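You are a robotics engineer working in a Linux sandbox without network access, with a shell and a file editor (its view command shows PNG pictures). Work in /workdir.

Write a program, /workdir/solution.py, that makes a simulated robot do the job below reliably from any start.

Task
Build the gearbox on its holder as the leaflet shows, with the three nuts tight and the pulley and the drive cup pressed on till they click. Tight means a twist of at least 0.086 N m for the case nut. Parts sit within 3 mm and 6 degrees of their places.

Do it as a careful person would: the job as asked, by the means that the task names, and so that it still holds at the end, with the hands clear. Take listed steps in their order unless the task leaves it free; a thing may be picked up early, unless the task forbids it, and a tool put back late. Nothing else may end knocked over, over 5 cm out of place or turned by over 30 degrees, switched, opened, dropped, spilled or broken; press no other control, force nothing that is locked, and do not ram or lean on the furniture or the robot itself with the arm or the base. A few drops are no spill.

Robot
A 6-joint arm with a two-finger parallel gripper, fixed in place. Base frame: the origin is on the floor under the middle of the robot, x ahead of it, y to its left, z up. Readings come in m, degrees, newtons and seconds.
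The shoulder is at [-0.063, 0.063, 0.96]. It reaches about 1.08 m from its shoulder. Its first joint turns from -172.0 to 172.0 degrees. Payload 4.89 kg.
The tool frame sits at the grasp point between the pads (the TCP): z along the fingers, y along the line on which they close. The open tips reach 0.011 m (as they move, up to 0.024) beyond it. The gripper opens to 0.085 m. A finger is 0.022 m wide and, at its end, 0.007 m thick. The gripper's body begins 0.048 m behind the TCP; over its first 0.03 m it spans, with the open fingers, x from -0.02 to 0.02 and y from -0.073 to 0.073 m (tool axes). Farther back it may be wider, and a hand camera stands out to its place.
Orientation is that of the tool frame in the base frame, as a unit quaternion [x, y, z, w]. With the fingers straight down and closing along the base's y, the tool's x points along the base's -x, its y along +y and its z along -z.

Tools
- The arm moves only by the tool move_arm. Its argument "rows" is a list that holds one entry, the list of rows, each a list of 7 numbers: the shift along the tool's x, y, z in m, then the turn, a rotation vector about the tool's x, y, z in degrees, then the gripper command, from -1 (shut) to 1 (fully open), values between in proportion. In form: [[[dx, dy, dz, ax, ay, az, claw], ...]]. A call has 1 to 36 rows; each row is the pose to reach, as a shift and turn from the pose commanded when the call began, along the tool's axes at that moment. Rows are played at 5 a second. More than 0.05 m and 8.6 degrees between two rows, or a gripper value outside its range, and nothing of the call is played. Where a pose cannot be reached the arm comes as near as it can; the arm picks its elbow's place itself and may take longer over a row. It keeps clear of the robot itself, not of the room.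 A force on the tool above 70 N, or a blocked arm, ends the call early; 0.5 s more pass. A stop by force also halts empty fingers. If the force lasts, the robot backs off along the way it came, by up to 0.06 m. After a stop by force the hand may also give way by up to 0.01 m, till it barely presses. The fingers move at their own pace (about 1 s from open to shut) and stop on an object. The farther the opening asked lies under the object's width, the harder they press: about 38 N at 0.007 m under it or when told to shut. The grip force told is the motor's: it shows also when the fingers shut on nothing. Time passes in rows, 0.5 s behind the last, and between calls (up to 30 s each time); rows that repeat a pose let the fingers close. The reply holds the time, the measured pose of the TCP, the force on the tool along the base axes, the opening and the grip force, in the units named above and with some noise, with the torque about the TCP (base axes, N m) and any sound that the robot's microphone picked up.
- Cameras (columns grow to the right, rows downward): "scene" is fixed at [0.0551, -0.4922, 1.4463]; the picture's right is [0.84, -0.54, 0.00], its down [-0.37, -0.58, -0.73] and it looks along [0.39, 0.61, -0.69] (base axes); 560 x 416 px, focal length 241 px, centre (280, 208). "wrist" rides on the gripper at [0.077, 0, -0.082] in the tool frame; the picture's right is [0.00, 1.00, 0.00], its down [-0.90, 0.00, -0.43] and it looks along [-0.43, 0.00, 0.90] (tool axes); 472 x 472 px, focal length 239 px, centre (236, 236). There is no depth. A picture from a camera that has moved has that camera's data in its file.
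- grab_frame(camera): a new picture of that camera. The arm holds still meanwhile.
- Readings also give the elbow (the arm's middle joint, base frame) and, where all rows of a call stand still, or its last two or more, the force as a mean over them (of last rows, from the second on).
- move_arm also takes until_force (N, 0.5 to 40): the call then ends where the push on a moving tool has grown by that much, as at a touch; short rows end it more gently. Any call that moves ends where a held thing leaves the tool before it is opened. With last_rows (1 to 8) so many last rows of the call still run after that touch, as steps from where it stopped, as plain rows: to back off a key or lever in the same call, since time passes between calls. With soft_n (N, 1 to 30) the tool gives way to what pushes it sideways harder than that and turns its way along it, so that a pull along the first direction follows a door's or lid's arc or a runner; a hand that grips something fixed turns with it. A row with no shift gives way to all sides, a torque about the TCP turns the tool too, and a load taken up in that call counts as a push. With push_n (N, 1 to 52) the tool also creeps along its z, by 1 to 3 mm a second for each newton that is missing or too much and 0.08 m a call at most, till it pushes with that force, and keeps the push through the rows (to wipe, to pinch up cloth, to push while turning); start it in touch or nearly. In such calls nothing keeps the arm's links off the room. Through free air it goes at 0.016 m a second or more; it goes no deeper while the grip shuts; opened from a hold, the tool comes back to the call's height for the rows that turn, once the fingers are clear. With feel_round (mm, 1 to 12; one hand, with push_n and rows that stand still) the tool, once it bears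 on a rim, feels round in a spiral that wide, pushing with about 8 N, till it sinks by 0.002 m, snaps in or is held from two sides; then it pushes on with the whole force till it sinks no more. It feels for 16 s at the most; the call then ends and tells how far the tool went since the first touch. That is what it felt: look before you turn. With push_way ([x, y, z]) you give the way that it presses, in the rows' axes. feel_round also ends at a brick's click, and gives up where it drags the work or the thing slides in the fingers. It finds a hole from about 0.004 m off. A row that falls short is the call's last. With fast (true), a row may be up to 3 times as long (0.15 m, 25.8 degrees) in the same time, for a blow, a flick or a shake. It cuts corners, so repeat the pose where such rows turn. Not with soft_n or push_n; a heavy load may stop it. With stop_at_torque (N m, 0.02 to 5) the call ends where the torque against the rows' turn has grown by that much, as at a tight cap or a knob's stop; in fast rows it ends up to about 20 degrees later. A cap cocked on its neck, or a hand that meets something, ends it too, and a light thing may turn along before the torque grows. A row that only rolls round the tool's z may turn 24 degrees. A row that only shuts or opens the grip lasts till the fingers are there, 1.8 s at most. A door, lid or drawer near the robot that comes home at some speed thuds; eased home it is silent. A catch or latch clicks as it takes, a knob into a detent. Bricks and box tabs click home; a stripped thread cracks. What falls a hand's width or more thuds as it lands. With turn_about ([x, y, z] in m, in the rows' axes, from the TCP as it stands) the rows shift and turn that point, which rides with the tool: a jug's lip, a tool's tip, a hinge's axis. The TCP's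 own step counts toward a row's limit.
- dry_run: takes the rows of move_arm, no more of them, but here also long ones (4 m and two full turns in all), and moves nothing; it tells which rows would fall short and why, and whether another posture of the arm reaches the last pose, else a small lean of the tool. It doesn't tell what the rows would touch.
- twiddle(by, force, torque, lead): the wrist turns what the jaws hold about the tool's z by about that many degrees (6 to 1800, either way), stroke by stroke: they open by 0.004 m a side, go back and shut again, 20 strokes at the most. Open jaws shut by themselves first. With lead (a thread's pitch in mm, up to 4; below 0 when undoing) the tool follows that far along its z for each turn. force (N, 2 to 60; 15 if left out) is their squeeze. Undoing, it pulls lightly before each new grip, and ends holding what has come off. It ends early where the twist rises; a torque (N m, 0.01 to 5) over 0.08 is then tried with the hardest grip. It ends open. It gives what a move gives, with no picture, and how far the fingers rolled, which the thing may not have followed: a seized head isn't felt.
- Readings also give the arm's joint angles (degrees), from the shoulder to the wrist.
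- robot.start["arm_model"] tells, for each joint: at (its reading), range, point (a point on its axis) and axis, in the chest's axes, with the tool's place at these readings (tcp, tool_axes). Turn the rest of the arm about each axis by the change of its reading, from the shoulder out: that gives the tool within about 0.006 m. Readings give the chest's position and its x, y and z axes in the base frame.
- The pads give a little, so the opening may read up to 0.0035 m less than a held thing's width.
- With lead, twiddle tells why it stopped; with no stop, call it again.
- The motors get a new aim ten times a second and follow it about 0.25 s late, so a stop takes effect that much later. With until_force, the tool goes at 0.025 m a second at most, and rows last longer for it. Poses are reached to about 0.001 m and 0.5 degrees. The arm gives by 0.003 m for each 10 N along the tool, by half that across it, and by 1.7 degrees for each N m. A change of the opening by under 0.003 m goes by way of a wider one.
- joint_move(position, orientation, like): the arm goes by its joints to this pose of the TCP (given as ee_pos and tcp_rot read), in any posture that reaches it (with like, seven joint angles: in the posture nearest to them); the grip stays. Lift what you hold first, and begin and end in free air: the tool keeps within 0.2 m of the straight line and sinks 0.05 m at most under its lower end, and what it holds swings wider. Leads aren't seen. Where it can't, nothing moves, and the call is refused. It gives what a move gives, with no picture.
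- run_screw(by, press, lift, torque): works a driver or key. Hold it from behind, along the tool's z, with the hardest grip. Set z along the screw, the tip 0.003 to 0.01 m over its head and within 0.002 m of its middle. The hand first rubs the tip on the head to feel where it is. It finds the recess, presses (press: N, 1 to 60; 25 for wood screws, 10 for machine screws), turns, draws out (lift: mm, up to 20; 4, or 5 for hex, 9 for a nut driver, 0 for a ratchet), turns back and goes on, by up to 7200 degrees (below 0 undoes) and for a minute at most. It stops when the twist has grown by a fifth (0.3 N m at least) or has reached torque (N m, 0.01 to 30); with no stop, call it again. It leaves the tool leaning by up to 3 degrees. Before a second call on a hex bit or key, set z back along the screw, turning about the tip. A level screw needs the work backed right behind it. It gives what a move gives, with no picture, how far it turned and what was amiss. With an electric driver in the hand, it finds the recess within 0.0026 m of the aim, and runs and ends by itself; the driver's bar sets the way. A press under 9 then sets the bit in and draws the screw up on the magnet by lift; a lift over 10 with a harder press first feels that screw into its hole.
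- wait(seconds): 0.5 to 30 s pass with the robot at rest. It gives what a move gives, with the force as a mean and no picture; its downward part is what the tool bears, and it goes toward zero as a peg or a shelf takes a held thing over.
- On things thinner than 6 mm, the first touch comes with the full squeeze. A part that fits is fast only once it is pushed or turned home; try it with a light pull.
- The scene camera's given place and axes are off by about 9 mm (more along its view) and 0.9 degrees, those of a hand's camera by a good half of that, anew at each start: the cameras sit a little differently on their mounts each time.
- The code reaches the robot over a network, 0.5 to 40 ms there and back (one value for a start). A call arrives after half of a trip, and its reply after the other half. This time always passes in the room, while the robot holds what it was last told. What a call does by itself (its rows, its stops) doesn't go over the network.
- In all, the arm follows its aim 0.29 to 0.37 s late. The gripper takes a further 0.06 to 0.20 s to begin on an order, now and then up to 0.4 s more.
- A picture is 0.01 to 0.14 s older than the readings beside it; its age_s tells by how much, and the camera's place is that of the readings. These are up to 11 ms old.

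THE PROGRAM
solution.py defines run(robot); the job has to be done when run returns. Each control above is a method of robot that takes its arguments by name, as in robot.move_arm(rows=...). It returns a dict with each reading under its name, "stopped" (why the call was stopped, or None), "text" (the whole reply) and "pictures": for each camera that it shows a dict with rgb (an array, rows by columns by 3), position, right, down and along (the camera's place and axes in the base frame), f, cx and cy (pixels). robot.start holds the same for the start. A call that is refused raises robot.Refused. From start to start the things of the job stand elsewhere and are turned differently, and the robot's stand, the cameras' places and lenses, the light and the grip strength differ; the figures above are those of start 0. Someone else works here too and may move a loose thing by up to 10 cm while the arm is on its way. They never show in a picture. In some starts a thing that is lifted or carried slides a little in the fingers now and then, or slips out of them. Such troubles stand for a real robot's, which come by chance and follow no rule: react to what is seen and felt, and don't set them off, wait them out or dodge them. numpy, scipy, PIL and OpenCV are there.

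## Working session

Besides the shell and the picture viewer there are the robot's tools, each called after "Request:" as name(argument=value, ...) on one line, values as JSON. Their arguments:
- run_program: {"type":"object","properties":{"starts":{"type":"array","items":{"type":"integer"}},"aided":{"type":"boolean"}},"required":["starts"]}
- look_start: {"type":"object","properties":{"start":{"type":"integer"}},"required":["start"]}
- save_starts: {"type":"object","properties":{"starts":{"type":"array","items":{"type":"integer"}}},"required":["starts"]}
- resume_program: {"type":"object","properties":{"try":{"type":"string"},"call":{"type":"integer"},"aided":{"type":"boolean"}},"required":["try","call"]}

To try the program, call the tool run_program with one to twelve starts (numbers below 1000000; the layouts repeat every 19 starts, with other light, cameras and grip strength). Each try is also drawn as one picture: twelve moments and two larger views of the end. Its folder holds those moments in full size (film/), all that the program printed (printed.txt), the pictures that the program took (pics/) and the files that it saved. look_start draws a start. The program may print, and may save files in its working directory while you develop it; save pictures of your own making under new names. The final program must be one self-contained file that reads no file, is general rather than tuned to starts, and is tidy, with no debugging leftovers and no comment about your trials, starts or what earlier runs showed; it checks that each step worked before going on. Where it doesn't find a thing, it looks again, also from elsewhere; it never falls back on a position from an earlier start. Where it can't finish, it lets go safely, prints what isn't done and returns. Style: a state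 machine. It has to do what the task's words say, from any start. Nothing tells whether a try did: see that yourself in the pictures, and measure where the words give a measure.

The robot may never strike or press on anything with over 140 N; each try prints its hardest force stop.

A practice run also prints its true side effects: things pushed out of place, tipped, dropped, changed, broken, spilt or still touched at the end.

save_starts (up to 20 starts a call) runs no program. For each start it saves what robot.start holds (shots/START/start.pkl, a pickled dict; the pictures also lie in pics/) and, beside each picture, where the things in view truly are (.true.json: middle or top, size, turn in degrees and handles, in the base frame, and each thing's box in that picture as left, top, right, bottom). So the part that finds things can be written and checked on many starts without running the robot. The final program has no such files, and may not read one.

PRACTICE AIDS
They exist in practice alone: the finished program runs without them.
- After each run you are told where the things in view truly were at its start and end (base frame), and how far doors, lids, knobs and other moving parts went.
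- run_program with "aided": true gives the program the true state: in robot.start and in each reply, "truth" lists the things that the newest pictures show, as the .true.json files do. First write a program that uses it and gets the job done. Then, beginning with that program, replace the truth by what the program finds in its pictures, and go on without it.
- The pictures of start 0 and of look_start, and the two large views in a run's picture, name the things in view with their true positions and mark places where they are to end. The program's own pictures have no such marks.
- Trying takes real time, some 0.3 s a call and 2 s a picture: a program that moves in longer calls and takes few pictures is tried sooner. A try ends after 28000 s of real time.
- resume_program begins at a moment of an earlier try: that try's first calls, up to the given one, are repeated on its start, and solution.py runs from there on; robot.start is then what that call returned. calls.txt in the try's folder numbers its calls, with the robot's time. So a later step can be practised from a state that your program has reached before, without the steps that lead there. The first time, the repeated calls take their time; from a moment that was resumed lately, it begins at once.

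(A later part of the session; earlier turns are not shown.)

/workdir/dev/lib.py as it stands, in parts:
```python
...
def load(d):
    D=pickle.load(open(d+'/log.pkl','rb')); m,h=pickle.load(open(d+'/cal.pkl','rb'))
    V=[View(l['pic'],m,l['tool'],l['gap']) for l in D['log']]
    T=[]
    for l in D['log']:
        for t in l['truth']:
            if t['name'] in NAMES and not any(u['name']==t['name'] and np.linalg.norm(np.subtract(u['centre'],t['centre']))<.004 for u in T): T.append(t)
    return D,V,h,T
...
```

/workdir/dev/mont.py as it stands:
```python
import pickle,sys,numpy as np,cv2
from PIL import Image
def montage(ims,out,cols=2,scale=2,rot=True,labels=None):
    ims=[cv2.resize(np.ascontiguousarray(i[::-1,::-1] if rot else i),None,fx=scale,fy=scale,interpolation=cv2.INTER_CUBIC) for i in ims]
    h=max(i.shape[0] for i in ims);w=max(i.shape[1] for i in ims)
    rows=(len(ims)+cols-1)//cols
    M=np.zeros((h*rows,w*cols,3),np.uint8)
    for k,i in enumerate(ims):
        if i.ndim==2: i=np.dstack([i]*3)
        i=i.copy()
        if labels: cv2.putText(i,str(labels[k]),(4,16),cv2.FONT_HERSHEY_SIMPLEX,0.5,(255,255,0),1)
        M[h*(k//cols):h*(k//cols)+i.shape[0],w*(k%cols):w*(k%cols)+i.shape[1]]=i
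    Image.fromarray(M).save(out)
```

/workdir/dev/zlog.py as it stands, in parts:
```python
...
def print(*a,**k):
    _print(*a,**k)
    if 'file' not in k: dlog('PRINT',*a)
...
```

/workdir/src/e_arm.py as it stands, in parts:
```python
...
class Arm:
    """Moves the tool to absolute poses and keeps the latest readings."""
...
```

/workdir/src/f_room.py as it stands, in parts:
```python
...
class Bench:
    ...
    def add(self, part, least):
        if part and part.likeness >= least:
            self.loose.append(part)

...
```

```bash
cd /workdir; ls runs; ls runs/018_* ; cat dev/lib.py dev/calls.py dev/show.sh dev/moved.py dev/t_plan.py dev/t_find.py; ls shots | head -40
```

```text
002_start1
003_start0
004_start0
005_start0
006_start0
007_start0
008_start0
009_start0
010_start0
011_start0
011_start11
011_start13
011_start15
011_start2
011_start5
012_start11
012_start15
012_start5
013_start11
013_start15
014_start1
014_start10
014_start12
014_start14
014_start16
014_start17
014_start3
014_start4
014_start6
014_start7
014_start8
014_start9
015_start18
015_start24
015_start30
015_start37
016_start0
016_start3
017_start0
017_start1
017_start11
017_start13
017_start16
017_start18
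017_start2
017_start3
017_start4
017_start5
017_start7
017_start9
018_start1
018_start11
018_start13
018_start7
runs/018_start1:
calls.txt
dev.pkl
dev.txt
film
film.png
pics
printed.txt
solution.py

runs/018_start11:
calls.txt
dev.pkl
dev.txt
film
film.png
pics
printed.txt
solution.py

runs/018_start13:
calls.txt
dev.pkl
dev.txt
film
film.png
pics
printed.txt
solution.py

runs/018_start7:
calls.txt
dev.pkl
dev.txt
film
film.png
pics
printed.txt
solution.py
import sys,pickle,time,json,glob;sys.path.insert(0,'/workdir/dev')
exec(''.join(open(f).read() for f in sorted(glob.glob('/workdir/src/[a-y]_*.py'))))
from mont import montage
np.set_printoptions(suppress=True,precision=2,linewidth=200)
def start(s): return pickle.load(open(f'/workdir/shots/{s}/start.pkl','rb'))
def truth(s):
    T={}
    for c in('scene','wrist'):
        for t in json.load(open(f'/workdir/shots/{s}/pics/000_{c}.true.json'))['things']: T[(t['name'],tuple(t['centre']))]=t
    return list(T.values())
def draw(view,shape,pose,others=(),size=260,dots=True):
    pts,_=view.visible_edges(shape,pose,others); c=view.project(apply(pose,shape.middle)); h=shape.radius*1.25*view.focal/((apply(pose,shape.middle)-view.eye)@view.camera[:3,2])
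    k=size/(2*h); M=np.array([[k,0,size/2-k*c[0]],[0,k,size/2-k*c[1]]])
    im=cv2.warpAffine(view.rgb,M,(size,size),flags=cv2.INTER_CUBIC).clip(0,255); im=(255*(im/255)**.7).astype(np.uint8)
    for q in (view.project(pts)*k+M[:,2] if len(pts) and dots else []): cv2.circle(im,(int(round(q[0])),int(round(q[1]))),1,(0,255,255),-1)
    return im
NAMES={'lower gear case':LOWER_CASE,'upper gear case':UPPER_CASE,'large ball bearing':LARGE_BEARING,'small ball bearing':SMALL_BEARING,'differential gear':DIFFERENTIAL,'idler gear':IDLER,'top shaft':TOP_SHAFT,'large bearing carrier':LARGE_CARRIER,'small bearing carrier':SMALL_CARRIER,'case nut':NUT,'belt pulley':PULLEY,'drive cup':DRIVE_CUP}
SETS=sorted(glob.glob('/workdir/runs/01[145]_start*'),key=lambda d:int(d.split('start')[-1]))
def load(d):
    D=pickle.load(open(d+'/log.pkl','rb')); m,h=pickle.load(open(d+'/cal.pkl','rb'))
    V=[View(l['pic'],m,l['tool'],l['gap']) for l in D['log']]
    T=[]
    for l in D['log']:
        for t in l['truth']:
            if t['name'] in NAMES and not any(u['name']==t['name'] and np.linalg.norm(np.subtract(u['centre'],t['centre']))<.004 for u in T): T.append(t)
    return D,V,h,T
def truepose(t):
    k=NAMES[t['name']]; return shift(*np.multiply(t['centre'],1000))@turn(z=t['yaw'])@shift(*-k.shape.middle)
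exec(open('/workdir/dev/lib.py').read())
D=pickle.load(open(f'/workdir/runs/{sys.argv[1]}/dev.pkl','rb')); a,b=int(sys.argv[2]),int(sys.argv[3])
B=[s for s in D['snaps'] if s['bench']][-1]['bench']['pose']@shift(CASE_ON_HOLDER)
for n,name,opts,rows,o in D['calls']:
    if a<=n<=b:
        T=shift(*np.multiply(o['ee_pos'],1000)); T[:3,:3]=Rotation.from_quat(o['tcp_rot']).as_matrix(); T=inverse(B)@T
        print(n,f"t{o['time']:.0f}",rows,*opts.values(),T[:3,3].round(1),f"h{heading(T[:3,1]):.0f} lean{angle_between(T[:3,2],-UP):.1f}",'F',np.array(o['force']),'T',o['ft_torque'][2],f"w{1000*o['gripper_width']:.1f} g{o['grasp_force']}",(o['stopped'] or '')[:60])
if len(sys.argv)>4: print([c[4]['text'] for c in D['calls'] if c[0]==int(sys.argv[4])][0])
#!/bin/bash
# show.sh RUN FROM TO : dev log lines between call numbers
awk -v a=$2 -v b=$3 '{ if (match($0,/^ *#[0-9]+/)) { n=substr($0,RSTART,RLENGTH); gsub(/[ #]/,"",n); n=n+0 } if (n>=a && n<=b) print }' /workdir/runs/$1/dev.txt | sed -e "s/stopped in row \([0-9]*\): the force on the tool changed.*as far along as the tool got/TOUCH r\1/" -e "s/'until_force'/uf/; s/'stop_at_torque'/tq/" | grep -v CHOOSE | cut -c1-${4:-200}
exec(open('/workdir/dev/lib.py').read())
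D=pickle.load(open(f'/workdir/runs/{sys.argv[1]}/dev.pkl','rb')); B=inverse([s for s in D['snaps'] if s['bench']][-1]['bench']['pose']@shift(CASE_ON_HOLDER)); last=None
for p in D['pics']:
    now=[(tuple(apply(B,np.multiply(t['centre'],1000)).round()),t['tilt']) for t in p['truth'] if t['name']==sys.argv[2]]
    if now and (last is None or any(min(np.linalg.norm(np.subtract(a[0],b[0])) for b in last)>1.8 for a in now)): print(p['n'],p['state'],[(np.array(a),b) for a,b in now]); last=(last or [])+now
exec(open('/workdir/dev/lib.py').read())
import os
for d in [SETS[int(i)] for i in sys.argv[1:]] or SETS:
    D=pickle.load(open(d+'/log.pkl','rb'))
    if not os.path.exists(d+'/found.pkl'):
        D,V,h,T=load(d); b=Bench(h)
        for v in V: b.study(v)
        b.find_leaflet(V); b.find_parts(V,WORK_AREA); b.find_on_holder(V)
        pickle.dump((h,[(p.kind.name,p.pose,p.likeness) for p in b.loose],(b.leaflet.shape.low[2],b.leaflet.shape.high[2])),open(d+'/found.pkl','wb'))
    h,L,lf=pickle.load(open(d+'/found.pkl','rb'))
    class R: start=D['start']
    job=Job(R); b=job.hand.bench=Bench(h); b.leaflet=leaflet_solid(h,*lf); K={k.name:k for k in KINDS}
    b.loose=[Part(K[n],p,l) for n,p,l in L]; out=[]; t=time.time(); n=0
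    while job.steps and n<40:
        n+=1
        try: st=job.choose()
        except Trouble as e: out.append(f'TROUBLE {e}'); b.loose.remove([p for p in b.loose if p.kind is job.step.kind][0]); job.steps.pop(0); continue
        if st is not State.PICK: out.append(f'{st} {job.step}'); job.steps.pop(0); continue
        p,g=job.part,job.grasp; b.loose.remove(p); held=squared(inverse(g.tool(p))@p.pose,p.kind)
        if job.aside:
            tool=job.hand.resting_place(p.kind,held,p.middle); q=Part(p.kind,tool@held); b.loose.append(q)
            out.append(f'aside {p.kind.name} {b.local(p.middle).round()} lean {p.lean:.0f} {g.spin}/{g.pitch} -> {b.local(q.middle).round()} lean {q.lean:.0f}')
        else:
            if g.play<14 or p.lean>5: out.append(f'{p.kind.name} lean {p.lean:.0f} play {g.play}')
            b.fitted.append(Part(p.kind,job.seat)); job.steps.pop(0)
    print(d.split('_')[-1],len(L),f'{time.time()-t:.0f}s',*['\n     '+o for o in out],flush=True)
exec(open('/workdir/dev/lib.py').read())
for d in [SETS[int(i)] for i in sys.argv[1:]]:
    D,V,h,T=load(d); b=Bench(h); t=time.time()
    for v in V: b.study(v)
    b.find_leaflet(V); b.find_parts(V,WORK_AREA); t1=time.time()-t; n=len(b.loose); b.find_on_holder(V)
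    out=[]; used=set(); E=[]
    for i,p in enumerate(b.loose):
        tr=min(T,key=lambda t:np.linalg.norm(np.multiply(t['centre'],1000)-p.middle)+3*(NAMES[t['name']] is not p.kind)); e=np.linalg.norm(np.multiply(tr['centre'],1000)-p.middle); used.add(id(tr)); E.append(e)
        if NAMES[tr['name']] is not p.kind or e>2 or abs(p.lean-tr['tilt'])>2 or p.likeness<.8 or i>=n: out.append(f"{p.kind.name} {b.local(p.middle).round()} lean {p.lean:.0f}/{tr['tilt']} like {p.likeness:.2f} e {e:.1f} {tr['name']}")
    out+=[f"MISSED {t['name']} {b.local(np.multiply(t['centre'],1000)).round()}" for t in T if id(t) not in used]
    print(d.split('_')[-1],len(b.loose),round(t1),round(time.time()-t),'leaflet',b.leaflet.shape.low[2],b.leaflet.shape.high[2],'median e',round(np.median(E),1),*['\n     '+o for o in out],flush=True)
0
1
10
11
12
13
14
15
16
17
18
2
3
4
5
6
7
8
9
```

```bash
cd /workdir; d=$(ls -d runs/018_*11* | head -1); echo $d; cut -c1-200 $d/dev.txt | tail -150
```

```text
runs/018_start11
#372 t=648 PICK small carrier at 56, 0 mm tries 0 [small carrier [ -25.9 -181.1   -4. ] lean 0 285/0/14.0 aside False]
    refit moved [-0.3 -0.1  0. ] like 1.25 lean 0.0 err [-0.5 -0.4 -0.2] tilt 0
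    refit moved [ 0.1  0.2 -0. ] like 1.23 lean 0.0 err [-0.4 -0.2 -0.2] tilt 0
    gripped w 20.5
#389 t=672 INSERT small carrier at 56, 0 mm tries 0
    held [-0.7  0.1 31. ] axis [   0.2    0.1 -100. ] w 20.5 err [-0.   0.5 -0. ] tilt 1
    #395 {'until_force': 5} tcp [55.9  0.8 61.6] F [ 0.8  0.2 -0.4] Tz -0.02 w 20.5 stopped in row 20: the force on the tool changed by as much as was asked; the commanded pose now lies on the row's l
    #396 {'push_n': 10, 'feel_round': 2.5} tcp [56.9 -0.7 57.8] F [ 1.   0.9 -0.1] Tz 0.01 w 20.5 stopped in row 3: it sank and bears again, or is held from two sides; the commanded pose is now the me
#399 t=696 CHECK small carrier at 56, 0 mm tries 0
    #403 {'until_force': 4} tcp [55.8 -0.5 63.6] F [ 0.6 -0.1  0.8] Tz -0.02 w 13.2 stopped in row 9: the force on the tool changed by as much as was asked; the commanded pose now lies on the row's li
    felt 0.9
#403 t=703 CHOOSE small carrier at 33, 0 mm tries 0
#403 t=703 PICK small carrier at 33, 0 mm tries 0 [small carrier [161.7 163.5  -2. ] lean 0 285/10/14.0 aside True]
    refit moved [ 0.2 -0.4 -0. ] like 1.18 lean 0.0 err [ 0.1  0.3 -0.2] tilt 0
    refit moved [ 0.1  0.1 -0. ] like 1.17 lean 0.0 err [ 0.1  0.4 -0.2] tilt 0
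    gripped w 20.4
#418 t=725 SET_ASIDE small carrier at 33, 0 mm tries 0
    held [ 6.1  0.2 31.5] axis [-17.1   0.1 -98.5] w 20.4 err [ 0.1 -0.   0.7] tilt 0
    #422 {'until_force': 3} tcp [166.7 139.5  23.9] F [-0.1  0.5  0.6] Tz -0.02 w 20.4 stopped in row 11: the force on the tool changed by as much as was asked; the commanded pose now lies on the row'
#425 t=738 CHOOSE small carrier at 33, 0 mm tries 1
#425 t=738 PICK small carrier at 33, 0 mm tries 1 [small carrier [140.  139.1  -2. ] lean 0 285/0/14.0 aside False]
    refit moved [-0.1  0.5 -0. ] like 1.22 lean 0.1 err [ 0.6  0.8 -0.2] tilt 0
    refit moved [ 0.  -0.1 -0. ] like 1.19 lean 0.1 err [ 0.7  0.6 -0.2] tilt 0
    gripped w 20.3
#436 t=754 INSERT small carrier at 33, 0 mm tries 1
    held [-0.1  0.1 30.4] axis [  -0.2    0.  -100. ] w 20.3 err [ 0.2  0.6 -0.2] tilt 0
    #443 {'until_force': 5} tcp [34.1 -0.3 57.4] F [0.4 0.1 0.9] Tz 0.04 w 20.3 stopped in row 12: the force on the tool changed by as much as was asked; the commanded pose now lies on the row's line,
#446 t=772 CHECK small carrier at 33, 0 mm tries 1
    #450 {'until_force': 4} tcp [33.4 -0.8 63.3] F [-0.5 -0.6 -0.3] Tz 0.0 w 13.0 stopped in row 10: the force on the tool changed by as much as was asked; the commanded pose now lies on the row's lin
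    felt 0.6
#450 t=779 CHOOSE large carrier at 0, 0 mm tries 0
#450 t=779 PICK large carrier at 0, 0 mm tries 0 [large carrier [186.9 108.2  -2. ] lean 0 285/0/14.0 aside False]
    refit moved [-0.4  0.1 -0. ] like 1.21 lean 0.0 err [-0.6 -0.  -0.2] tilt 0
    refit moved [ 0.2  0.1 -0. ] like 1.19 lean 0.0 err [-0.3  0.  -0.2] tilt 0
    gripped w 28.3
#471 t=805 INSERT large carrier at 0, 0 mm tries 0
    held [ 0.   0.1 30.5] axis [   0.7   -0.  -100. ] w 28.3 err [0.5 0.4 0.6] tilt 0
    #483 {'until_force': 5} tcp [ 0.7 -0.3 57.5] F [-0.2 -1.2  0.9] Tz -0.02 w 28.3 stopped in row 22: the force on the tool changed by as much as was asked; the commanded pose now lies on the row's l
#486 t=828 CHECK large carrier at 0, 0 mm tries 0
    #490 {'until_force': 4} tcp [ 0.3 -0.5 63.5] F [0.  0.3 0.4] Tz 0.02 w 16.0 stopped in row 10: the force on the tool changed by as much as was asked; the commanded pose now lies on the row's line,
    felt 0.9
#490 t=835 CHOOSE case nut at 18.2, 20.4 mm tries 0
#490 t=835 PICK case nut at 18.2, 20.4 mm tries 0 [case nut [113.  -14.2  -0.5] lean 0 285/0/14.0 aside False]
    refit moved [-0.1  0.2  0. ] like 1.25 lean 0.0 err [-0.  -0.3 -0.7] tilt 0
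    refit moved [-0.  0. -0.] like 1.22 lean 0.0 err [-0.  -0.3 -0.7] tilt 0
    gripped w 15.7
#503 t=856 INSERT case nut at 18.2, 20.4 mm tries 0
    held [-0.   0.1 32.6] axis [   0.6   -0.  -100. ] w 15.7 err [0.5 0.2 0.8] tilt 1
    #507 {'until_force': 5} tcp [18.6 20.3 68.8] F [ 0.8 -0.8 -0.5] Tz 0.02 w 15.7 stopped in row 8: the force on the tool changed by as much as was asked; the commanded pose now lies on the row's lin
#507 t=864 TIGHTEN case nut at 18.2, 20.4 mm tries 0
    #511 {'stop_at_torque': 0.3} tcp [18.3 20.8 66.7] F [5.5 1.7 0.3] Tz 0.01 w 15.6 None 
    #512 {'stop_at_torque': 0.3} tcp [18.1 21.1 66.8] F [5.5 2.  1.1] Tz 0.04 w 15.6 None 
    #513 {'stop_at_torque': 0.3} tcp [18.  20.7 67. ] F [4.7 1.6 0.9] Tz 0.03 w 15.6 None 
    #514 {'stop_at_torque': 0.3} tcp [18.1 20.4 66.2] F [ 3.  -1.4  0.4] Tz 0.0 w 15.6 None 
    #515 {'stop_at_torque': 0.3} tcp [18.5 20.8 66.2] F [4.  1.7 0.3] Tz 0.02 w 15.6 None 
    #516 {'stop_at_torque': 0.3} tcp [17.7 20.6 66.7] F [ 5.4  1.2 -0.7] Tz 0.03 w 15.6 None 
    #517 {'stop_at_torque': 0.3} tcp [18.5 20.5 66.5] F [3.7 1.6 0.4] Tz 0.0 w 15.6 None 
    #518 {'stop_at_torque': 0.3} tcp [17.8 20.1 66.5] F [ 5.6 -1.1 -0.5] Tz 0.01 w 15.6 None 
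    #519 {'stop_at_torque': 0.3} tcp [18.9 20.3 66.7] F [1.7 0.7 0.8] Tz 0.13 w 15.6 None 
    #520 {'stop_at_torque': 0.3} tcp [18.  20.1 67. ] F [ 3.8 -0.4 -0.7] Tz 0.13 w 15.6 None 
    #521 {'stop_at_torque': 0.3} tcp [18.3 20.1 67.2] F [ 3.9 -1.4  1.1] Tz 0.09 w 15.6 None 
#523 t=970 CHECK case nut at 18.2, 20.4 mm tries 0
    #527 {'until_force': 4} tcp [18.6 19.5 71. ] F [ 0.5 -0.3  1. ] Tz 0.01 w 0.0 stopped in row 10: the force on the tool changed by as much as was asked; the commanded pose now lies on the row's lin
    felt 0.1
#527 t=978 CHOOSE case nut at 18.2, -20.4 mm tries 0
#527 t=978 PICK case nut at 18.2, -20.4 mm tries 0 [case nut [236.4 135.3  -0.5] lean 0 285/10/14.0 aside True]
    refit moved [ 0.  -0.1 -0. ] like 1.21 lean 0.0 err [ 0.2 -0.5 -0.7] tilt 0
    refit moved [ 0.   0.1 -0. ] like 1.18 lean 0.0 err [ 0.2 -0.3 -0.7] tilt 0
    gripped w 15.8
#539 t=997 SET_ASIDE case nut at 18.2, -20.4 mm tries 0
    held [ 6.5  0.1 33. ] axis [-17.3  -0.  -98.5] w 15.8 err [-0.8  0.4  0.5] tilt 1
    #543 {'until_force': 3} tcp [207.7  70.   25.3] F [ 0.2 -0.2 -0.6] Tz 0.01 w 15.8 stopped in row 10: the force on the tool changed by as much as was asked; the commanded pose now lies on the row's
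#546 t=1010 CHOOSE case nut at 18.2, -20.4 mm tries 1
#546 t=1010 PICK case nut at 18.2, -20.4 mm tries 1 [case nut [233.1  73.2  -0.5] lean 0 285/0/14.0 aside False]
    refit moved [-0.  0. -0.] like 1.21 lean 0.0 err [ 0.4 -0.2 -0.7] tilt 0
    refit moved [-0.1  0.  -0. ] like 1.20 lean 0.0 err [ 0.3 -0.2 -0.7] tilt 0
    gripped w 15.5
#564 t=1032 INSERT case nut at 18.2, -20.4 mm tries 1
    held [-0.4  0.1 31.4] axis [  -0.2   -0.  -100. ] w 15.5 err [-0.7  0.4 -0.2] tilt 0
    #576 {'until_force': 5} tcp [ 18.1 -20.3  67.7] F [0.2 0.3 0.7] Tz 0.03 w 15.5 stopped in row 7: the force on the tool changed by as much as was asked; the commanded pose now lies on the row's lin
#576 t=1048 TIGHTEN case nut at 18.2, -20.4 mm tries 1
    #580 {'stop_at_torque': 0.3} tcp [ 18.1 -20.8  65.3] F [-0.2 -1.1 -0.3] Tz 0.01 w 15.3 None 
    #581 {'stop_at_torque': 0.3} tcp [ 18.4 -20.4  65.5] F [1.1 3.3 0. ] Tz 0.02 w 15.3 None 
    #582 {'stop_at_torque': 0.3} tcp [ 18.2 -20.3  64.8] F [-0.9  1.8 -0.7] Tz 0.02 w 15.3 None 
    #583 {'stop_at_torque': 0.3} tcp [ 18.  -20.9  65.2] F [ 1.6 -1.2 -1.9] Tz -0.01 w 15.3 None 
    #584 {'stop_at_torque': 0.3} tcp [ 18.1 -20.5  65.5] F [-1.9 -0.5 -0.5] Tz 0.02 w 15.3 None 
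    #585 {'stop_at_torque': 0.3} tcp [ 18.1 -20.   65. ] F [-0.2  0.2 -0.3] Tz 0.0 w 15.3 None 
    #586 {'stop_at_torque': 0.3} tcp [ 18.3 -21.   64.5] F [2.5 0.  0.4] Tz 0.0 w 15.3 None 
    #587 {'stop_at_torque': 0.3} tcp [ 18.  -20.9  65.3] F [-0.2 -1.9  1.3] Tz 0.0 w 15.3 None 
    #588 {'stop_at_torque': 0.3} tcp [ 18.1 -20.8  65.3] F [2.4 0.4 0.3] Tz 0.09 w 15.3 None 
    #589 {'stop_at_torque': 0.3} tcp [ 17.9 -20.9  64.9] F [1.2 0.6 0.2] Tz 0.1 w 15.3 None 
    #590 {'stop_at_torque': 0.3} tcp [ 18.2 -21.2  64.6] F [0.6 2.7 1.3] Tz 0.12 w 15.3 None 
#592 t=1152 CHECK case nut at 18.2, -20.4 mm tries 1
    #596 {'until_force': 4} tcp [ 19.6 -20.6  71.1] F [ 0.  -0.1 -0.3] Tz -0.04 w 0.0 stopped in row 9: the force on the tool changed by as much as was asked; the commanded pose now lies on the row's 
    felt 0.2
#596 t=1159 CHOOSE case nut at 82, 0 mm tries 0
#596 t=1159 PICK case nut at 82, 0 mm tries 0 [case nut [181.   69.4  -0.5] lean 0 285/0/14.0 aside False]
    refit moved [ 0.1  0.3 -0. ] like 1.23 lean 0.1 err [ 0.5 -0.2 -0.7] tilt 0
    refit moved [ 0.   0.1 -0. ] like 1.20 lean 0.1 err [ 0.6 -0.2 -0.7] tilt 0
    gripped w 15.5
#613 t=1183 INSERT case nut at 82, 0 mm tries 0
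    held [-0.6  0.  31.8] axis [   0.2    0.  -100. ] w 15.5 err [-0.2  0.3  0.3] tilt 0
    #625 {'until_force': 5} tcp [82.1 -0.3 67.7] F [-0.4  0.   0.2] Tz 0.0 w 15.5 stopped in row 7: the force on the tool changed by as much as was asked; the commanded pose now lies on the row's line
#625 t=1198 TIGHTEN case nut at 82, 0 mm tries 0
    #629 {'stop_at_torque': 0.3} tcp [81.4 -0.9 65.9] F [ 2.8 -0.1 -1.3] Tz -0.01 w 15.6 None 
    #630 {'stop_at_torque': 0.3} tcp [82.4 -0.3 66.1] F [0.7 0.  0.3] Tz 0.0 w 15.6 None 
    #631 {'stop_at_torque': 0.3} tcp [82.5 -0.5 66.2] F [0.3 0.3 0.4] Tz 0.02 w 15.6 None 
    #632 {'stop_at_torque': 0.3} tcp [82.1 -0.3 66.1] F [-2.1 -2.1  2.7] Tz 0.04 w 15.6 None 
    #633 {'stop_at_torque': 0.3} tcp [81.8 -0.2 65.3] F [ 2.5  0.9 -0.4] Tz 0.03 w 15.6 None 
    #634 {'stop_at_torque': 0.3} tcp [82.4 -0.2 66.6] F [ 0.1  0.1 -2.2] Tz 0.02 w 15.6 None 
    #635 {'stop_at_torque': 0.3} tcp [82.1 -0.  66.1] F [-0.3  0.6  0.3] Tz 0.01 w 15.6 None 
    #636 {'stop_at_torque': 0.3} tcp [82.2 -0.3 66.7] F [ 0.8 -0.1  0. ] Tz 0.01 w 15.6 None 
    #637 {'stop_at_torque': 0.3} tcp [82.3 -0.2 65.7] F [ 2.   2.4 -0.3] Tz 0.11 w 15.6 None 
    #638 {'stop_at_torque': 0.3} tcp [81.7  0.  66.4] F [-0.4  0.3  2.6] Tz 0.03 w 15.6 None 
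    #639 {'stop_at_torque': 0.3} tcp [81.8 -0.5 66. ] F [-0.9 -0.5  0.2] Tz 0.04 w 15.6 None 
    #640 {'stop_at_torque': 0.3} tcp [81.9 -0.1 65.3] F [0.  0.  0.8] Tz 0.02 w 15.6 None 
    #641 {'stop_at_torque': 0.3} tcp [82.3 -0.8 65.5] F [ 0.3  0.6 -0.1] Tz 0.1 w 15.6 None 
    #642 {'stop_at_torque': 0.3} tcp [82.2  0.4 64.9] F [-0.1  0.  -0.2] Tz 0.11 w 15.6 None 
    #643 {'stop_at_torque': 0.3} tcp [82.  -0.1 65.3] F [-0.5  1.3  0. ] Tz 0.14 w 15.6 None 
#645 t=1321 CHECK case nut at 82, 0 mm tries 0
    #649 {'until_force': 4} tcp [82.3 -0.2 70.9] F [0.6 0.3 0.4] Tz 0.01 w 0.2 stopped in row 8: the force on the tool changed by as much as was asked; the commanded pose now lies on the row's line, a
    felt -0.0
#649 t=1328 CHOOSE drive cup at 0, 0 mm tries 0
#649 t=1328 PICK drive cup at 0, 0 mm tries 0 [drive cup [  82.4 -252.     3. ] lean 0 270/0/14.0 aside False]
    refit moved [-0.2  0.1  0. ] like 1.09 lean 0.0 err [-0.   0.1 -0.2] tilt 0
    refit moved [ 0.1 -0.  -0. ] like 1.13 lean 0.0 err [ 0.   0.1 -0.2] tilt 0
    gripped w 17.7
#664 t=1350 INSERT drive cup at 0, 0 mm tries 0
    held [ 0.4 -0.1 37.3] axis [   0.   -0. -100.] w 17.7 err [ 0.1 -0.5  0.4] tilt 1
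    #676 {'until_force': 5} tcp [ 0.3 -0.2 77.1] F [-0.4 -0.7  0.9] Tz -0.01 w 17.7 stopped in row 14: the force on the tool changed by as much as was asked; the commanded pose now lies on the row's l
#676 t=1365 PRESS drive cup at 0, 0 mm tries 0
#679 t=1370 CHECK drive cup at 0, 0 mm tries 0
    #683 {'until_force': 15} tcp [ 1.6 -1.  89.6] F [-0.9  1.7 10.6] Tz -0.01 w 0.0 None 
    felt 0.2
#683 t=1378 CHOOSE belt pulley at 56, 0 mm tries 0
#683 t=1378 PICK belt pulley at 56, 0 mm tries 0 [belt pulley [52.3 90.  -1.6] lean 0 285/0/14.0 aside False]
    refit moved [-0.3 -0.3 -0. ] like 1.24 lean 0.0 err [-0.4 -0.2  0.2] tilt 0
    refit moved [ 0. -0. -0.] like 1.19 lean 0.0 err [-0.3 -0.3  0.2] tilt 0
    gripped w 24.1
#697 t=1399 INSERT belt pulley at 56, 0 mm tries 0
    held [-0.2  0.  26.6] axis [   0.3   -0.  -100. ] w 24.1 err [-0.3 -0.2  0.9] tilt 1
    #709 {'until_force': 5} tcp [55.9 -0.9 66.1] F [ 0.9  0.  -0.1] Tz -0.03 w 24.1 stopped in row 14: the force on the tool changed by as much as was asked; the commanded pose now lies on the row's l
#709 t=1416 PRESS belt pulley at 56, 0 mm tries 0
#712 t=1421 CHECK belt pulley at 56, 0 mm tries 0
    #716 {'until_force': 15} tcp [57.1  0.4 76.7] F [-2.   0.7 11.9] Tz 0.02 w 14.9 None 
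    felt 0.2
#716 t=1428 CHOOSE  tries 0
#716 t=1428 FINISH  tries 0
PRINT The gearbox is built.
calls 717 time 1431.3 cpu 128.400303147
```

```bash
cd /workdir; sed -n '/def tighten/,/def check/p' /tmp/src_v1/h_job.py; grep -h -m3 "stop_at_torque.*stopped" runs/017_start0/dev.txt | cut -c1-400; dev/show.sh 017_start0 470 540 150; python dev/calls.py 018_start11 507 527 511
```

```text
    def tighten(self):
        """Runs the nut down with light strokes, then twists it tight with firm ones."""
        arm, sweep, width = self.arm, self.step.sweep, NUT.width
        axis = arm.aim
        self.hand.kind = None

        def turning(start, end, gap, pace, depth=0.0):
            angles = np.linspace(start, end, 1 + max(1, int(np.ceil(abs(end - start) / pace))))[1:]
            return [(axis @ shift(z=depth) @ turn(z=angle), gap) for angle in angles]

        def back(start, gap, depth=0.0):
            """Opens, turns back and closes again."""
            return (turning(start, start, width + 5, 1) + turning(start, -sweep, width + 5, 22)
                    + turning(-sweep, -sweep, width + 5, 1, depth) * (depth > 0) + turning(-sweep, -sweep, gap, 1, depth))

        def angle():
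            return heading((inverse(axis) @ arm.aim)[:3, 0])

        light = width - NUT_PITCH_GRIP
        arm.call(*zip(*turning(0, sweep, 0, 22)), stop_at_torque=SEATED_TORQUE)
        for _ in range(20):
            rows = back(angle(), light) + turning(-sweep, sweep, light, 22) + back(sweep, light) + turning(-sweep, sweep, light, 22)
            if not arm.call(*zip(*rows), stop_at_torque=SEATED_TORQUE):
                break
        firm, held_fast = width - 5.5, 0
        for _ in range(12):
            rows = back(angle(), firm, 2.5)
            arm.call(*zip(*rows, rows[-1]))
            if arm.call(*zip(*turning(-sweep, sweep, firm, 4, 2.5)), stop_at_torque=TIGHT_TORQUE):
                firm, held_fast = firm - 0.5, 0
            else:
                held_fast += 1
            if held_fast == 2:
                break
        arm.grip(width + 5)
        self.hand.move(shift(z=22) @ arm.aim, 8)
        if held_fast < 2:
            raise Trouble('the nut does not get tight', self.seat[:3, 3])
        return State.CHECK

    def check(self):
    #506 {'stop_at_torque': 0.06} tcp [18.1 20.2 67.7] F [ 0.1 -0.3 -0.1] Tz -0.03 w 15.3 stopped in row 9: the torque grew by the amount asked; the commanded pose is now the measured one 
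    #508 {'stop_at_torque': 0.125} tcp [18.  20.7 64.9] F [0.4 0.8 0.2] Tz -0.07 w 15.3 stopped in row 13: the torque grew by the amount asked; the commanded pose is now the measured one 
    #510 {'stop_at_torque': 0.125} tcp [18.2 20.7 65.5] F [ 0.   0.  -0.9] Tz -0.03 w 15.3 stopped in row 3: the torque grew by the amount asked; the commanded pose is now the measured one 
#470 t=823 PICK case nut at 18.2, 20.4 mm tries 0 [case nut [ 77.6 102.   -0.5] lean 0 15/0/14.0 aside False]
    refit moved [-0.2 -0.6 -0. ] like 1.23 lean 0.0 err [-0.1 -0.  -0.3] tilt 0
    refit moved [-0.1  0.1 -0. ] like 1.17 lean 0.0 err [-0.2  0.1 -0.3] tilt 0
    #477 {uf: 6} tcp [104.5 101.6  23.8] F [-0.5  0.4 -0.5] Tz -0.02 w 30.0 None 
    gripped w 15.3
#479 t=841 INSERT case nut at 18.2, 20.4 mm tries 0
    held [-0.6  0.  32. ] axis [   0.2    0.  -100. ] w 15.3 err [-0.3  0.3 -0.1] tilt 1
    #491 {uf: 5} tcp [17.7 20.2 67.8] F [ 0.9 -1.   0.4] Tz -0.02 w 15.3 TOUCH r8 
#491 t=855 TIGHTEN case nut at 18.2, 20.4 mm tries 0
    #506 {tq: 0.06} tcp [18.1 20.2 67.7] F [ 0.1 -0.3 -0.1] Tz -0.03 w 15.3 stopped in row 9: the torque grew by the amount asked; the commanded pose 
    #508 {tq: 0.125} tcp [18.  20.7 64.9] F [0.4 0.8 0.2] Tz -0.07 w 15.3 stopped in row 13: the torque grew by the amount asked; the commanded pose i
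    #510 {tq: 0.125} tcp [18.2 20.7 65.5] F [ 0.   0.  -0.9] Tz -0.03 w 15.3 stopped in row 3: the torque grew by the amount asked; the commanded pose
#512 t=961 CHECK case nut at 18.2, 20.4 mm tries 0
#515 t=963 PICK case nut at 18.2, 20.4 mm tries 1 [case nut [-8.1 21.5 37.2] lean 5 0/10/14.0 aside True]
    refit moved [ 0.6  0.1 -0.9] like 1.18 lean 8.4 err [ 2.   0.3 -2.6] tilt 0
    refit moved [-0.4 -0.2  3. ] like 1.06 lean 7.9 err [1.6 0.1 0.4] tilt 0
    #531 {uf: 6} tcp [18.  18.6 75. ] F [-0.6 -0.3  0.3] Tz -0.03 w 29.5 TOUCH r3 
PRINT pick: the fingers met something beside the case nut
#532 t=988 LOOK_AROUND case nut at 18.2, 20.4 mm tries 2
    cpu 20
    case nut [-138.   -3.   -1.] 0 1.10
507 t864 11 5 [18.6 20.3 68.8] h138 lean0.5 F [ 0.8 -0.8 -0.5] T 0.02 w15.7 g37.5 stopped in row 8: the force on the tool changed by as much a
508 t865 2 [18.6 20.2 68.7] h96 lean0.5 F [ 3.1 -1.9 -3. ] T 0.01 w15.7 g37.7 
509 t866 2 [19.2 19.4 68.8] h96 lean0.6 F [ 0.2  0.1 -0.3] T 0.0 w20.4 g0.1 
510 t867 1 [19.1 19.4 66.4] h96 lean0.6 F [ 0.6  0.2 -0.3] T -0.04 w20.4 g0.1 
511 t876 30 0.3 [18.3 20.8 66.7] h97 lean0.6 F [5.5 1.7 0.3] T 0.01 w15.6 g30.2 
512 t887 30 0.3 [18.1 21.1 66.8] h96 lean0.6 F [5.5 2.  1.1] T 0.04 w15.6 g30.9 
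513 t897 30 0.3 [18.  20.7 67. ] h96 lean0.5 F [4.7 1.6 0.9] T 0.03 w15.6 g22.7 
514 t907 30 0.3 [18.1 20.4 66.2] h96 lean0.4 F [ 3.  -1.4  0.4] T 0.0 w15.6 g30.0 
515 t917 30 0.3 [18.5 20.8 66.2] h96 lean0.6 F [4.  1.7 0.3] T 0.02 w15.6 g30.0 
516 t928 30 0.3 [17.7 20.6 66.7] h96 lean0.6 F [ 5.4  1.2 -0.7] T 0.03 w15.6 g30.8 
517 t938 30 0.3 [18.5 20.5 66.5] h96 lean0.4 F [3.7 1.6 0.4] T 0.0 w15.6 g30.3 
518 t948 30 0.3 [17.8 20.1 66.5] h96 lean0.6 F [ 5.6 -1.1 -0.5] T 0.01 w15.6 g30.9 
519 t958 30 0.3 [18.9 20.3 66.7] h97 lean0.3 F [1.7 0.7 0.8] T 0.13 w15.6 g24.1 
520 t962 10 0.3 [18.  20.1 67. ] h96 lean0.3 F [ 3.8 -0.4 -0.7] T 0.13 w15.6 g24.9 
521 t966 10 0.3 [18.3 20.1 67.2] h96 lean0.4 F [ 3.9 -1.4  1.1] T 0.09 w15.6 g29.3 
522 t968 2 [18.6 19.5 67. ] h96 lean0.3 F [-0.5 -0.7  0. ] T 0.0 w20.4 g0.1 
523 t970 8 [19.  19.3 86.5] h96 lean0.3 F [ 0.9 -0.7 -0.1] T 0.0 w20.4 g0.0 
524 t971 1 [19.  19.3 86.5] h96 lean0.3 F [-0.1  0.3  0.8] T 0.02 w20.4 g0.0 
525 t973 11 [18.5 19.2 82.2] h138 lean0.3 F [ 0.3 -0.5  0.3] T -0.01 w0.0 g30.3 
526 t975 6 [18.6 19.2 80.1] h138 lean0.3 F [0.8 0.  1.2] T 0.02 w0.0 g31.0 
527 t978 10 4 [18.6 19.5 71. ] h138 lean0.3 F [ 0.5 -0.3  1. ] T 0.01 w0.0 g30.2 stopped in row 10: the force on the tool changed by as much 
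time: 876.4
ee_pos: [0.4394, -0.6264, 0.8165]
tcp_rot: [0.899, 0.438, 0.005, -0.002]
force: [5.5, 1.7, 0.3]
ft_torque: [-0.01, -0.25, 0.01]
gripper_width: 0.0156
grasp_force: 30.2
joint angles: [-69.5, 43.1, 0.0, 79.5, 122.3, 89.5, 58.6]
elbow: [0.169, -0.2691, 1.2689]
joints allow a turn about the tool's z of: [110.0, -230.0]
chest position: [0.0, 0.0002, 0.9597]
chest axes: [[1.0, 0.0, -0.0001], [0.0, 1.0, 0.0], [0.0001, 0.0, 1.0]]
```

```bash
cd /workdir; cat runs/018_start7/printed.txt | cut -c1-200 | head -30; cat runs/018_start13/printed.txt | cut -c1-200 | head; cat runs/018_start1/printed.txt | cut -c1-200 | head -20; head -c 1500 runs/018_start11/calls.txt
```

```text
tighten: the nut does not get tight
insert: the case nut does not go in
insert: the case nut does not go in
insert: the case nut does not go in
insert: the case nut does not go in
insert: the case nut does not go in
Not done: case nut at 18.2, -20.4 mm
Not done: case nut at 82, 0 mm
Not done: drive cup at 0, 0 mm
Not done: belt pulley at 56, 0 mm
insert: the large bearing does not go in
tighten: the nut does not get tight
insert: the case nut does not go in
insert: the case nut does not go in
insert: the case nut does not go in
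insert: the case nut does not go in
insert: the case nut does not go in
Not done: case nut at 18.2, 20.4 mm
Not done: case nut at 18.2, -20.4 mm
Not done: case nut at 82, 0 mm
check: a move was refused: row 1 steps farther than a row can; nothing moved
Not done: lower case at 0, 0 mm
Not done: small bearing at 56, 0 mm
Not done: small bearing at 33, 0 mm
Not done: large bearing at 0, 0 mm
Not done: top shaft at 56, 0 mm
Not done: idler gear at 33, 0 mm
Not done: differential gear at 0, 0 mm
Not done: upper case at 0, 0 mm
Not done: small carrier at 56, 0 mm
Not done: small carrier at 33, 0 mm
Not done: large carrier at 0, 0 mm
Not done: case nut at 18.2, 20.4 mm
Not done: case nut at 18.2, -20.4 mm
Not done: case nut at 82, 0 mm
Not done: drive cup at 0, 0 mm
Not done: belt pulley at 56, 0 mm
1 8.5 s move_arm
2 8.5 s grab_frame
3 13.7 s move_arm
4 13.7 s grab_frame
5 17.7 s move_arm
6 17.7 s grab_frame
7 21.6 s move_arm
8 21.6 s grab_frame
9 25.5 s move_arm
10 25.6 s grab_frame
11 29.4 s move_arm
12 29.4 s grab_frame
13 33.4 s move_arm
14 33.4 s grab_frame
15 37.5 s move_arm
16 37.6 s grab_frame
17 42.4 s move_arm
18 42.4 s grab_frame
19 45.3 s move_arm
20 45.3 s grab_frame
21 48.0 s move_arm
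22 48.0 s grab_frame
23 50.7 s move_arm
24 50.8 s grab_frame
25 53.2 s move_arm
26 53.3 s grab_frame
27 56.1 s move_arm
28 56.2 s grab_frame
29 58.8 s move_arm
30 58.9 s grab_frame
31 61.8 s move_arm
32 61.8 s grab_frame
33 64.3 s move_arm
34 64.3 s grab_frame
35 67.3 s move_arm
36 67.3 s grab_frame
37 70.0 s move_arm
38 70.1 s grab_frame
39 72.9 s move_arm
40 73.0 s grab_frame
41 75.2 s move_arm
42 75.2 s grab_frame
43 78.0 s move_arm
44 78.0 s grab_frame
45 80.7 s move_arm
46 80.7 s grab_frame
47 83.4 s move_arm
48 83.4 s grab_frame
49 88.0 s move_arm
50 88.0 s grab_frame
51 93.6 s move_arm
52 93.6 s grab_frame
53 127.2 s move_arm
54 127.2 s grab_frame
55 129.9 s move_arm
56 131.9 s move_arm
57 131.9 s grab_frame
58 134.3 s move_arm
59 135.2 s move_arm
60 136.0 s move_arm
61 136.8 s move_arm
62 137.7 s move_arm
63 138.5 s move_arm
64 139.3 s move_arm
65 140.1 s move_arm
66 140.9 s move_arm
67 144.0 s move_arm
68 144.8 s move_arm
69 145.7 s move_arm
70 146.5 s move_arm
71 148.1 s move_arm
72 150.3 s move_arm
73 152.8 s move_arm
74 152.8 s grab_frame
75 156.2 s move_arm
76 15
```

```bash
cd /workdir; cat > /tmp/q.py <<'E'
exec(open('/workdir/dev/lib.py').read())
D=pickle.load(open('/workdir/runs/018_start13/dev.pkl','rb'))
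seen=set()
for p in D['pics'][:40]:
    for t in p['truth']:
        if t['name'] in('differential gear','drive cup') and t['name'] not in seen: seen.add(t['name']); print(t)
class R: start=D['start']
a=Arm(R); print(a.base,a.hand_length,a.sideways,a.wrist_link,a.full_reach)
print(D['start']['arm_model'])
E
python /tmp/q.py; python -c "import mujoco" ; for s in 1 5 7 18; do grep -B4 -A3 -m1 "slipped" runs/017_start$s/dev.txt | cut -c1-170; echo; done
```

```text
{'name': 'differential gear', 'centre': [0.827, 0.591, 0.764], 'size': [0.038, 0.038, 0.045], 'yaw': -30.0, 'tilt': 29, 'foot_top_z': [0.732, 0.796]}
{'name': 'drive cup', 'centre': [0.514, 0.474, 0.753], 'size': [0.018, 0.018, 0.026], 'yaw': -54.0, 'tilt': 0, 'foot_top_z': [0.74, 0.766]}
[ 59.8   0.  960. ] 242.00867000000002 134.0338003883207 99.90211829291418 817.0557266538895
{'at': [60.14, -9.77, 0.0, 113.53, 103.76, 90.0, 60.14], 'range': [[-170.0, 170.0], [-95.0, 112.0], [0.0, 0.0], [2.0, 164.0], [-66.0, 273.0], [-170.0, 170.0], [-175.0, 175.0]], 'point': [[0.06, 0.0, 0.0], [-0.0597, 0.0687, 0.0], [-0.0597, 0.0687, 0.0], [0.018, -0.0591, 0.4188], [0.2076, 0.2712, 0.3256], [0.0975, 0.3344, 0.3256], [0.1472, 0.4211, 0.2256]], 'axis': [[0.0, 0.0, 1.0], [-0.8672, 0.4979, 0.0], [0.0, 0.0, 0.0], [-0.8672, 0.4979, 0.0], [0.8672, -0.4979, 0.0], [-0.4979, -0.8672, 0.0], [0.0, 0.0001, -1.0]], 'slides': [False, False, False, False, False, False, False], 'tcp': [0.1472, 0.4211, 0.0836], 'tool_axes': [[-1.0, 0.0, 0.0], [0.0, 1.0, 0.0001], [0.0, 0.0001, -1.0]]}
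    #115 {'until_force': 6} tcp [-163.5   18.    18.6] F [0.6 0.4 0.7] Tz 0.02 w 29.6 None 
    gripped w 16.0
#118 t=226 INSERT small bearing at 33, 0 mm tries 0
    #119 {} tcp [32.8 -0.1 52.3] F [0.1 0.3 0.2] Tz -0.02 w 0.0 stopped in row 18: the held thing left the tool; the commanded pose is now the measured one 
PRINT insert: the small bearing slipped out of the fingers
#120 t=232 LOOK_AROUND small bearing at 33, 0 mm tries 1
    cpu 16
    belt pulley [  20. -137.   -4.] 0 1.12; case nut [135. -54.  -1.] 0 1.18; case nut [  4. 139.  -1.] 0 1.20; small carrier [ 45. 143.  -2.] 0 1.24; top shaft [ -9. -77

    #486 {'until_force': 6} tcp [190.9  -5.1  22.8] F [-0.1  0.7 -0.5] Tz 0.02 w 34.5 None 
    gripped w 20.0
#488 t=885 INSERT small carrier at 33, 0 mm tries 0
    #489 {} tcp [101.9  -2.7  93.1] F [-0.4  1.1  1.3] Tz -0.02 w 0.0 stopped in row 13: the held thing left the tool; the commanded pose is now the measured one 
PRINT insert: the small carrier slipped out of the fingers
#490 t=891 LOOK_AROUND small carrier at 33, 0 mm tries 1
    cpu 8
    drive cup [204. -70.   5.] 0 1.03; small carrier [129.  -5.  -2.] 0 1.25; case nut [198.  53.  -1.] 0 1.23; belt pulley [ 63. 110.  -2.] 0 1.21

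    #357 {'until_force': 6} tcp [75.2 84.9 21.8] F [ 0.3  0.5 -0.2] Tz 0.02 w 34.5 None 
    gripped w 20.4
#359 t=654 INSERT small carrier at 33, 0 mm tries 0
    #360 {} tcp [60.1 56.  91.1] F [ 0.3 -0.5 -0.9] Tz 0.03 w 0.1 stopped in row 9: the held thing left the tool; the commanded pose is now the measured one 
PRINT insert: the small carrier slipped out of the fingers
#361 t=658 LOOK_AROUND small carrier at 33, 0 mm tries 1
    drive cup [161.  62.   5.] 0 1.03; small carrier [49. 84. -2.] 0 1.25; belt pulley [109.  95.  -2.] 0 1.21
#371 t=670 CHOOSE small carrier at 33, 0 mm tries 1

    #283 {'until_force': 6} tcp [-256.2  -14.8   17.9] F [ 0.  -0.8  0.4] Tz -0.03 w 37.5 None 
    gripped w 23.4
#285 t=541 INSERT large bearing at 0, 0 mm tries 0
    #286 {} tcp [-103.7   -5.7   75.4] F [ 1.2 -0.9  1.4] Tz 0.0 w 0.2 stopped in row 10: the held thing left the tool; the commanded pose is now the measured one 
PRINT insert: the large bearing slipped out of the fingers
#287 t=545 LOOK_AROUND large bearing at 0, 0 mm tries 1
    cpu 8
    large carrier [-101.  -56.   -2.] 0 1.24; large bearing [-255.  -14.   -5.] 0 1.04
```

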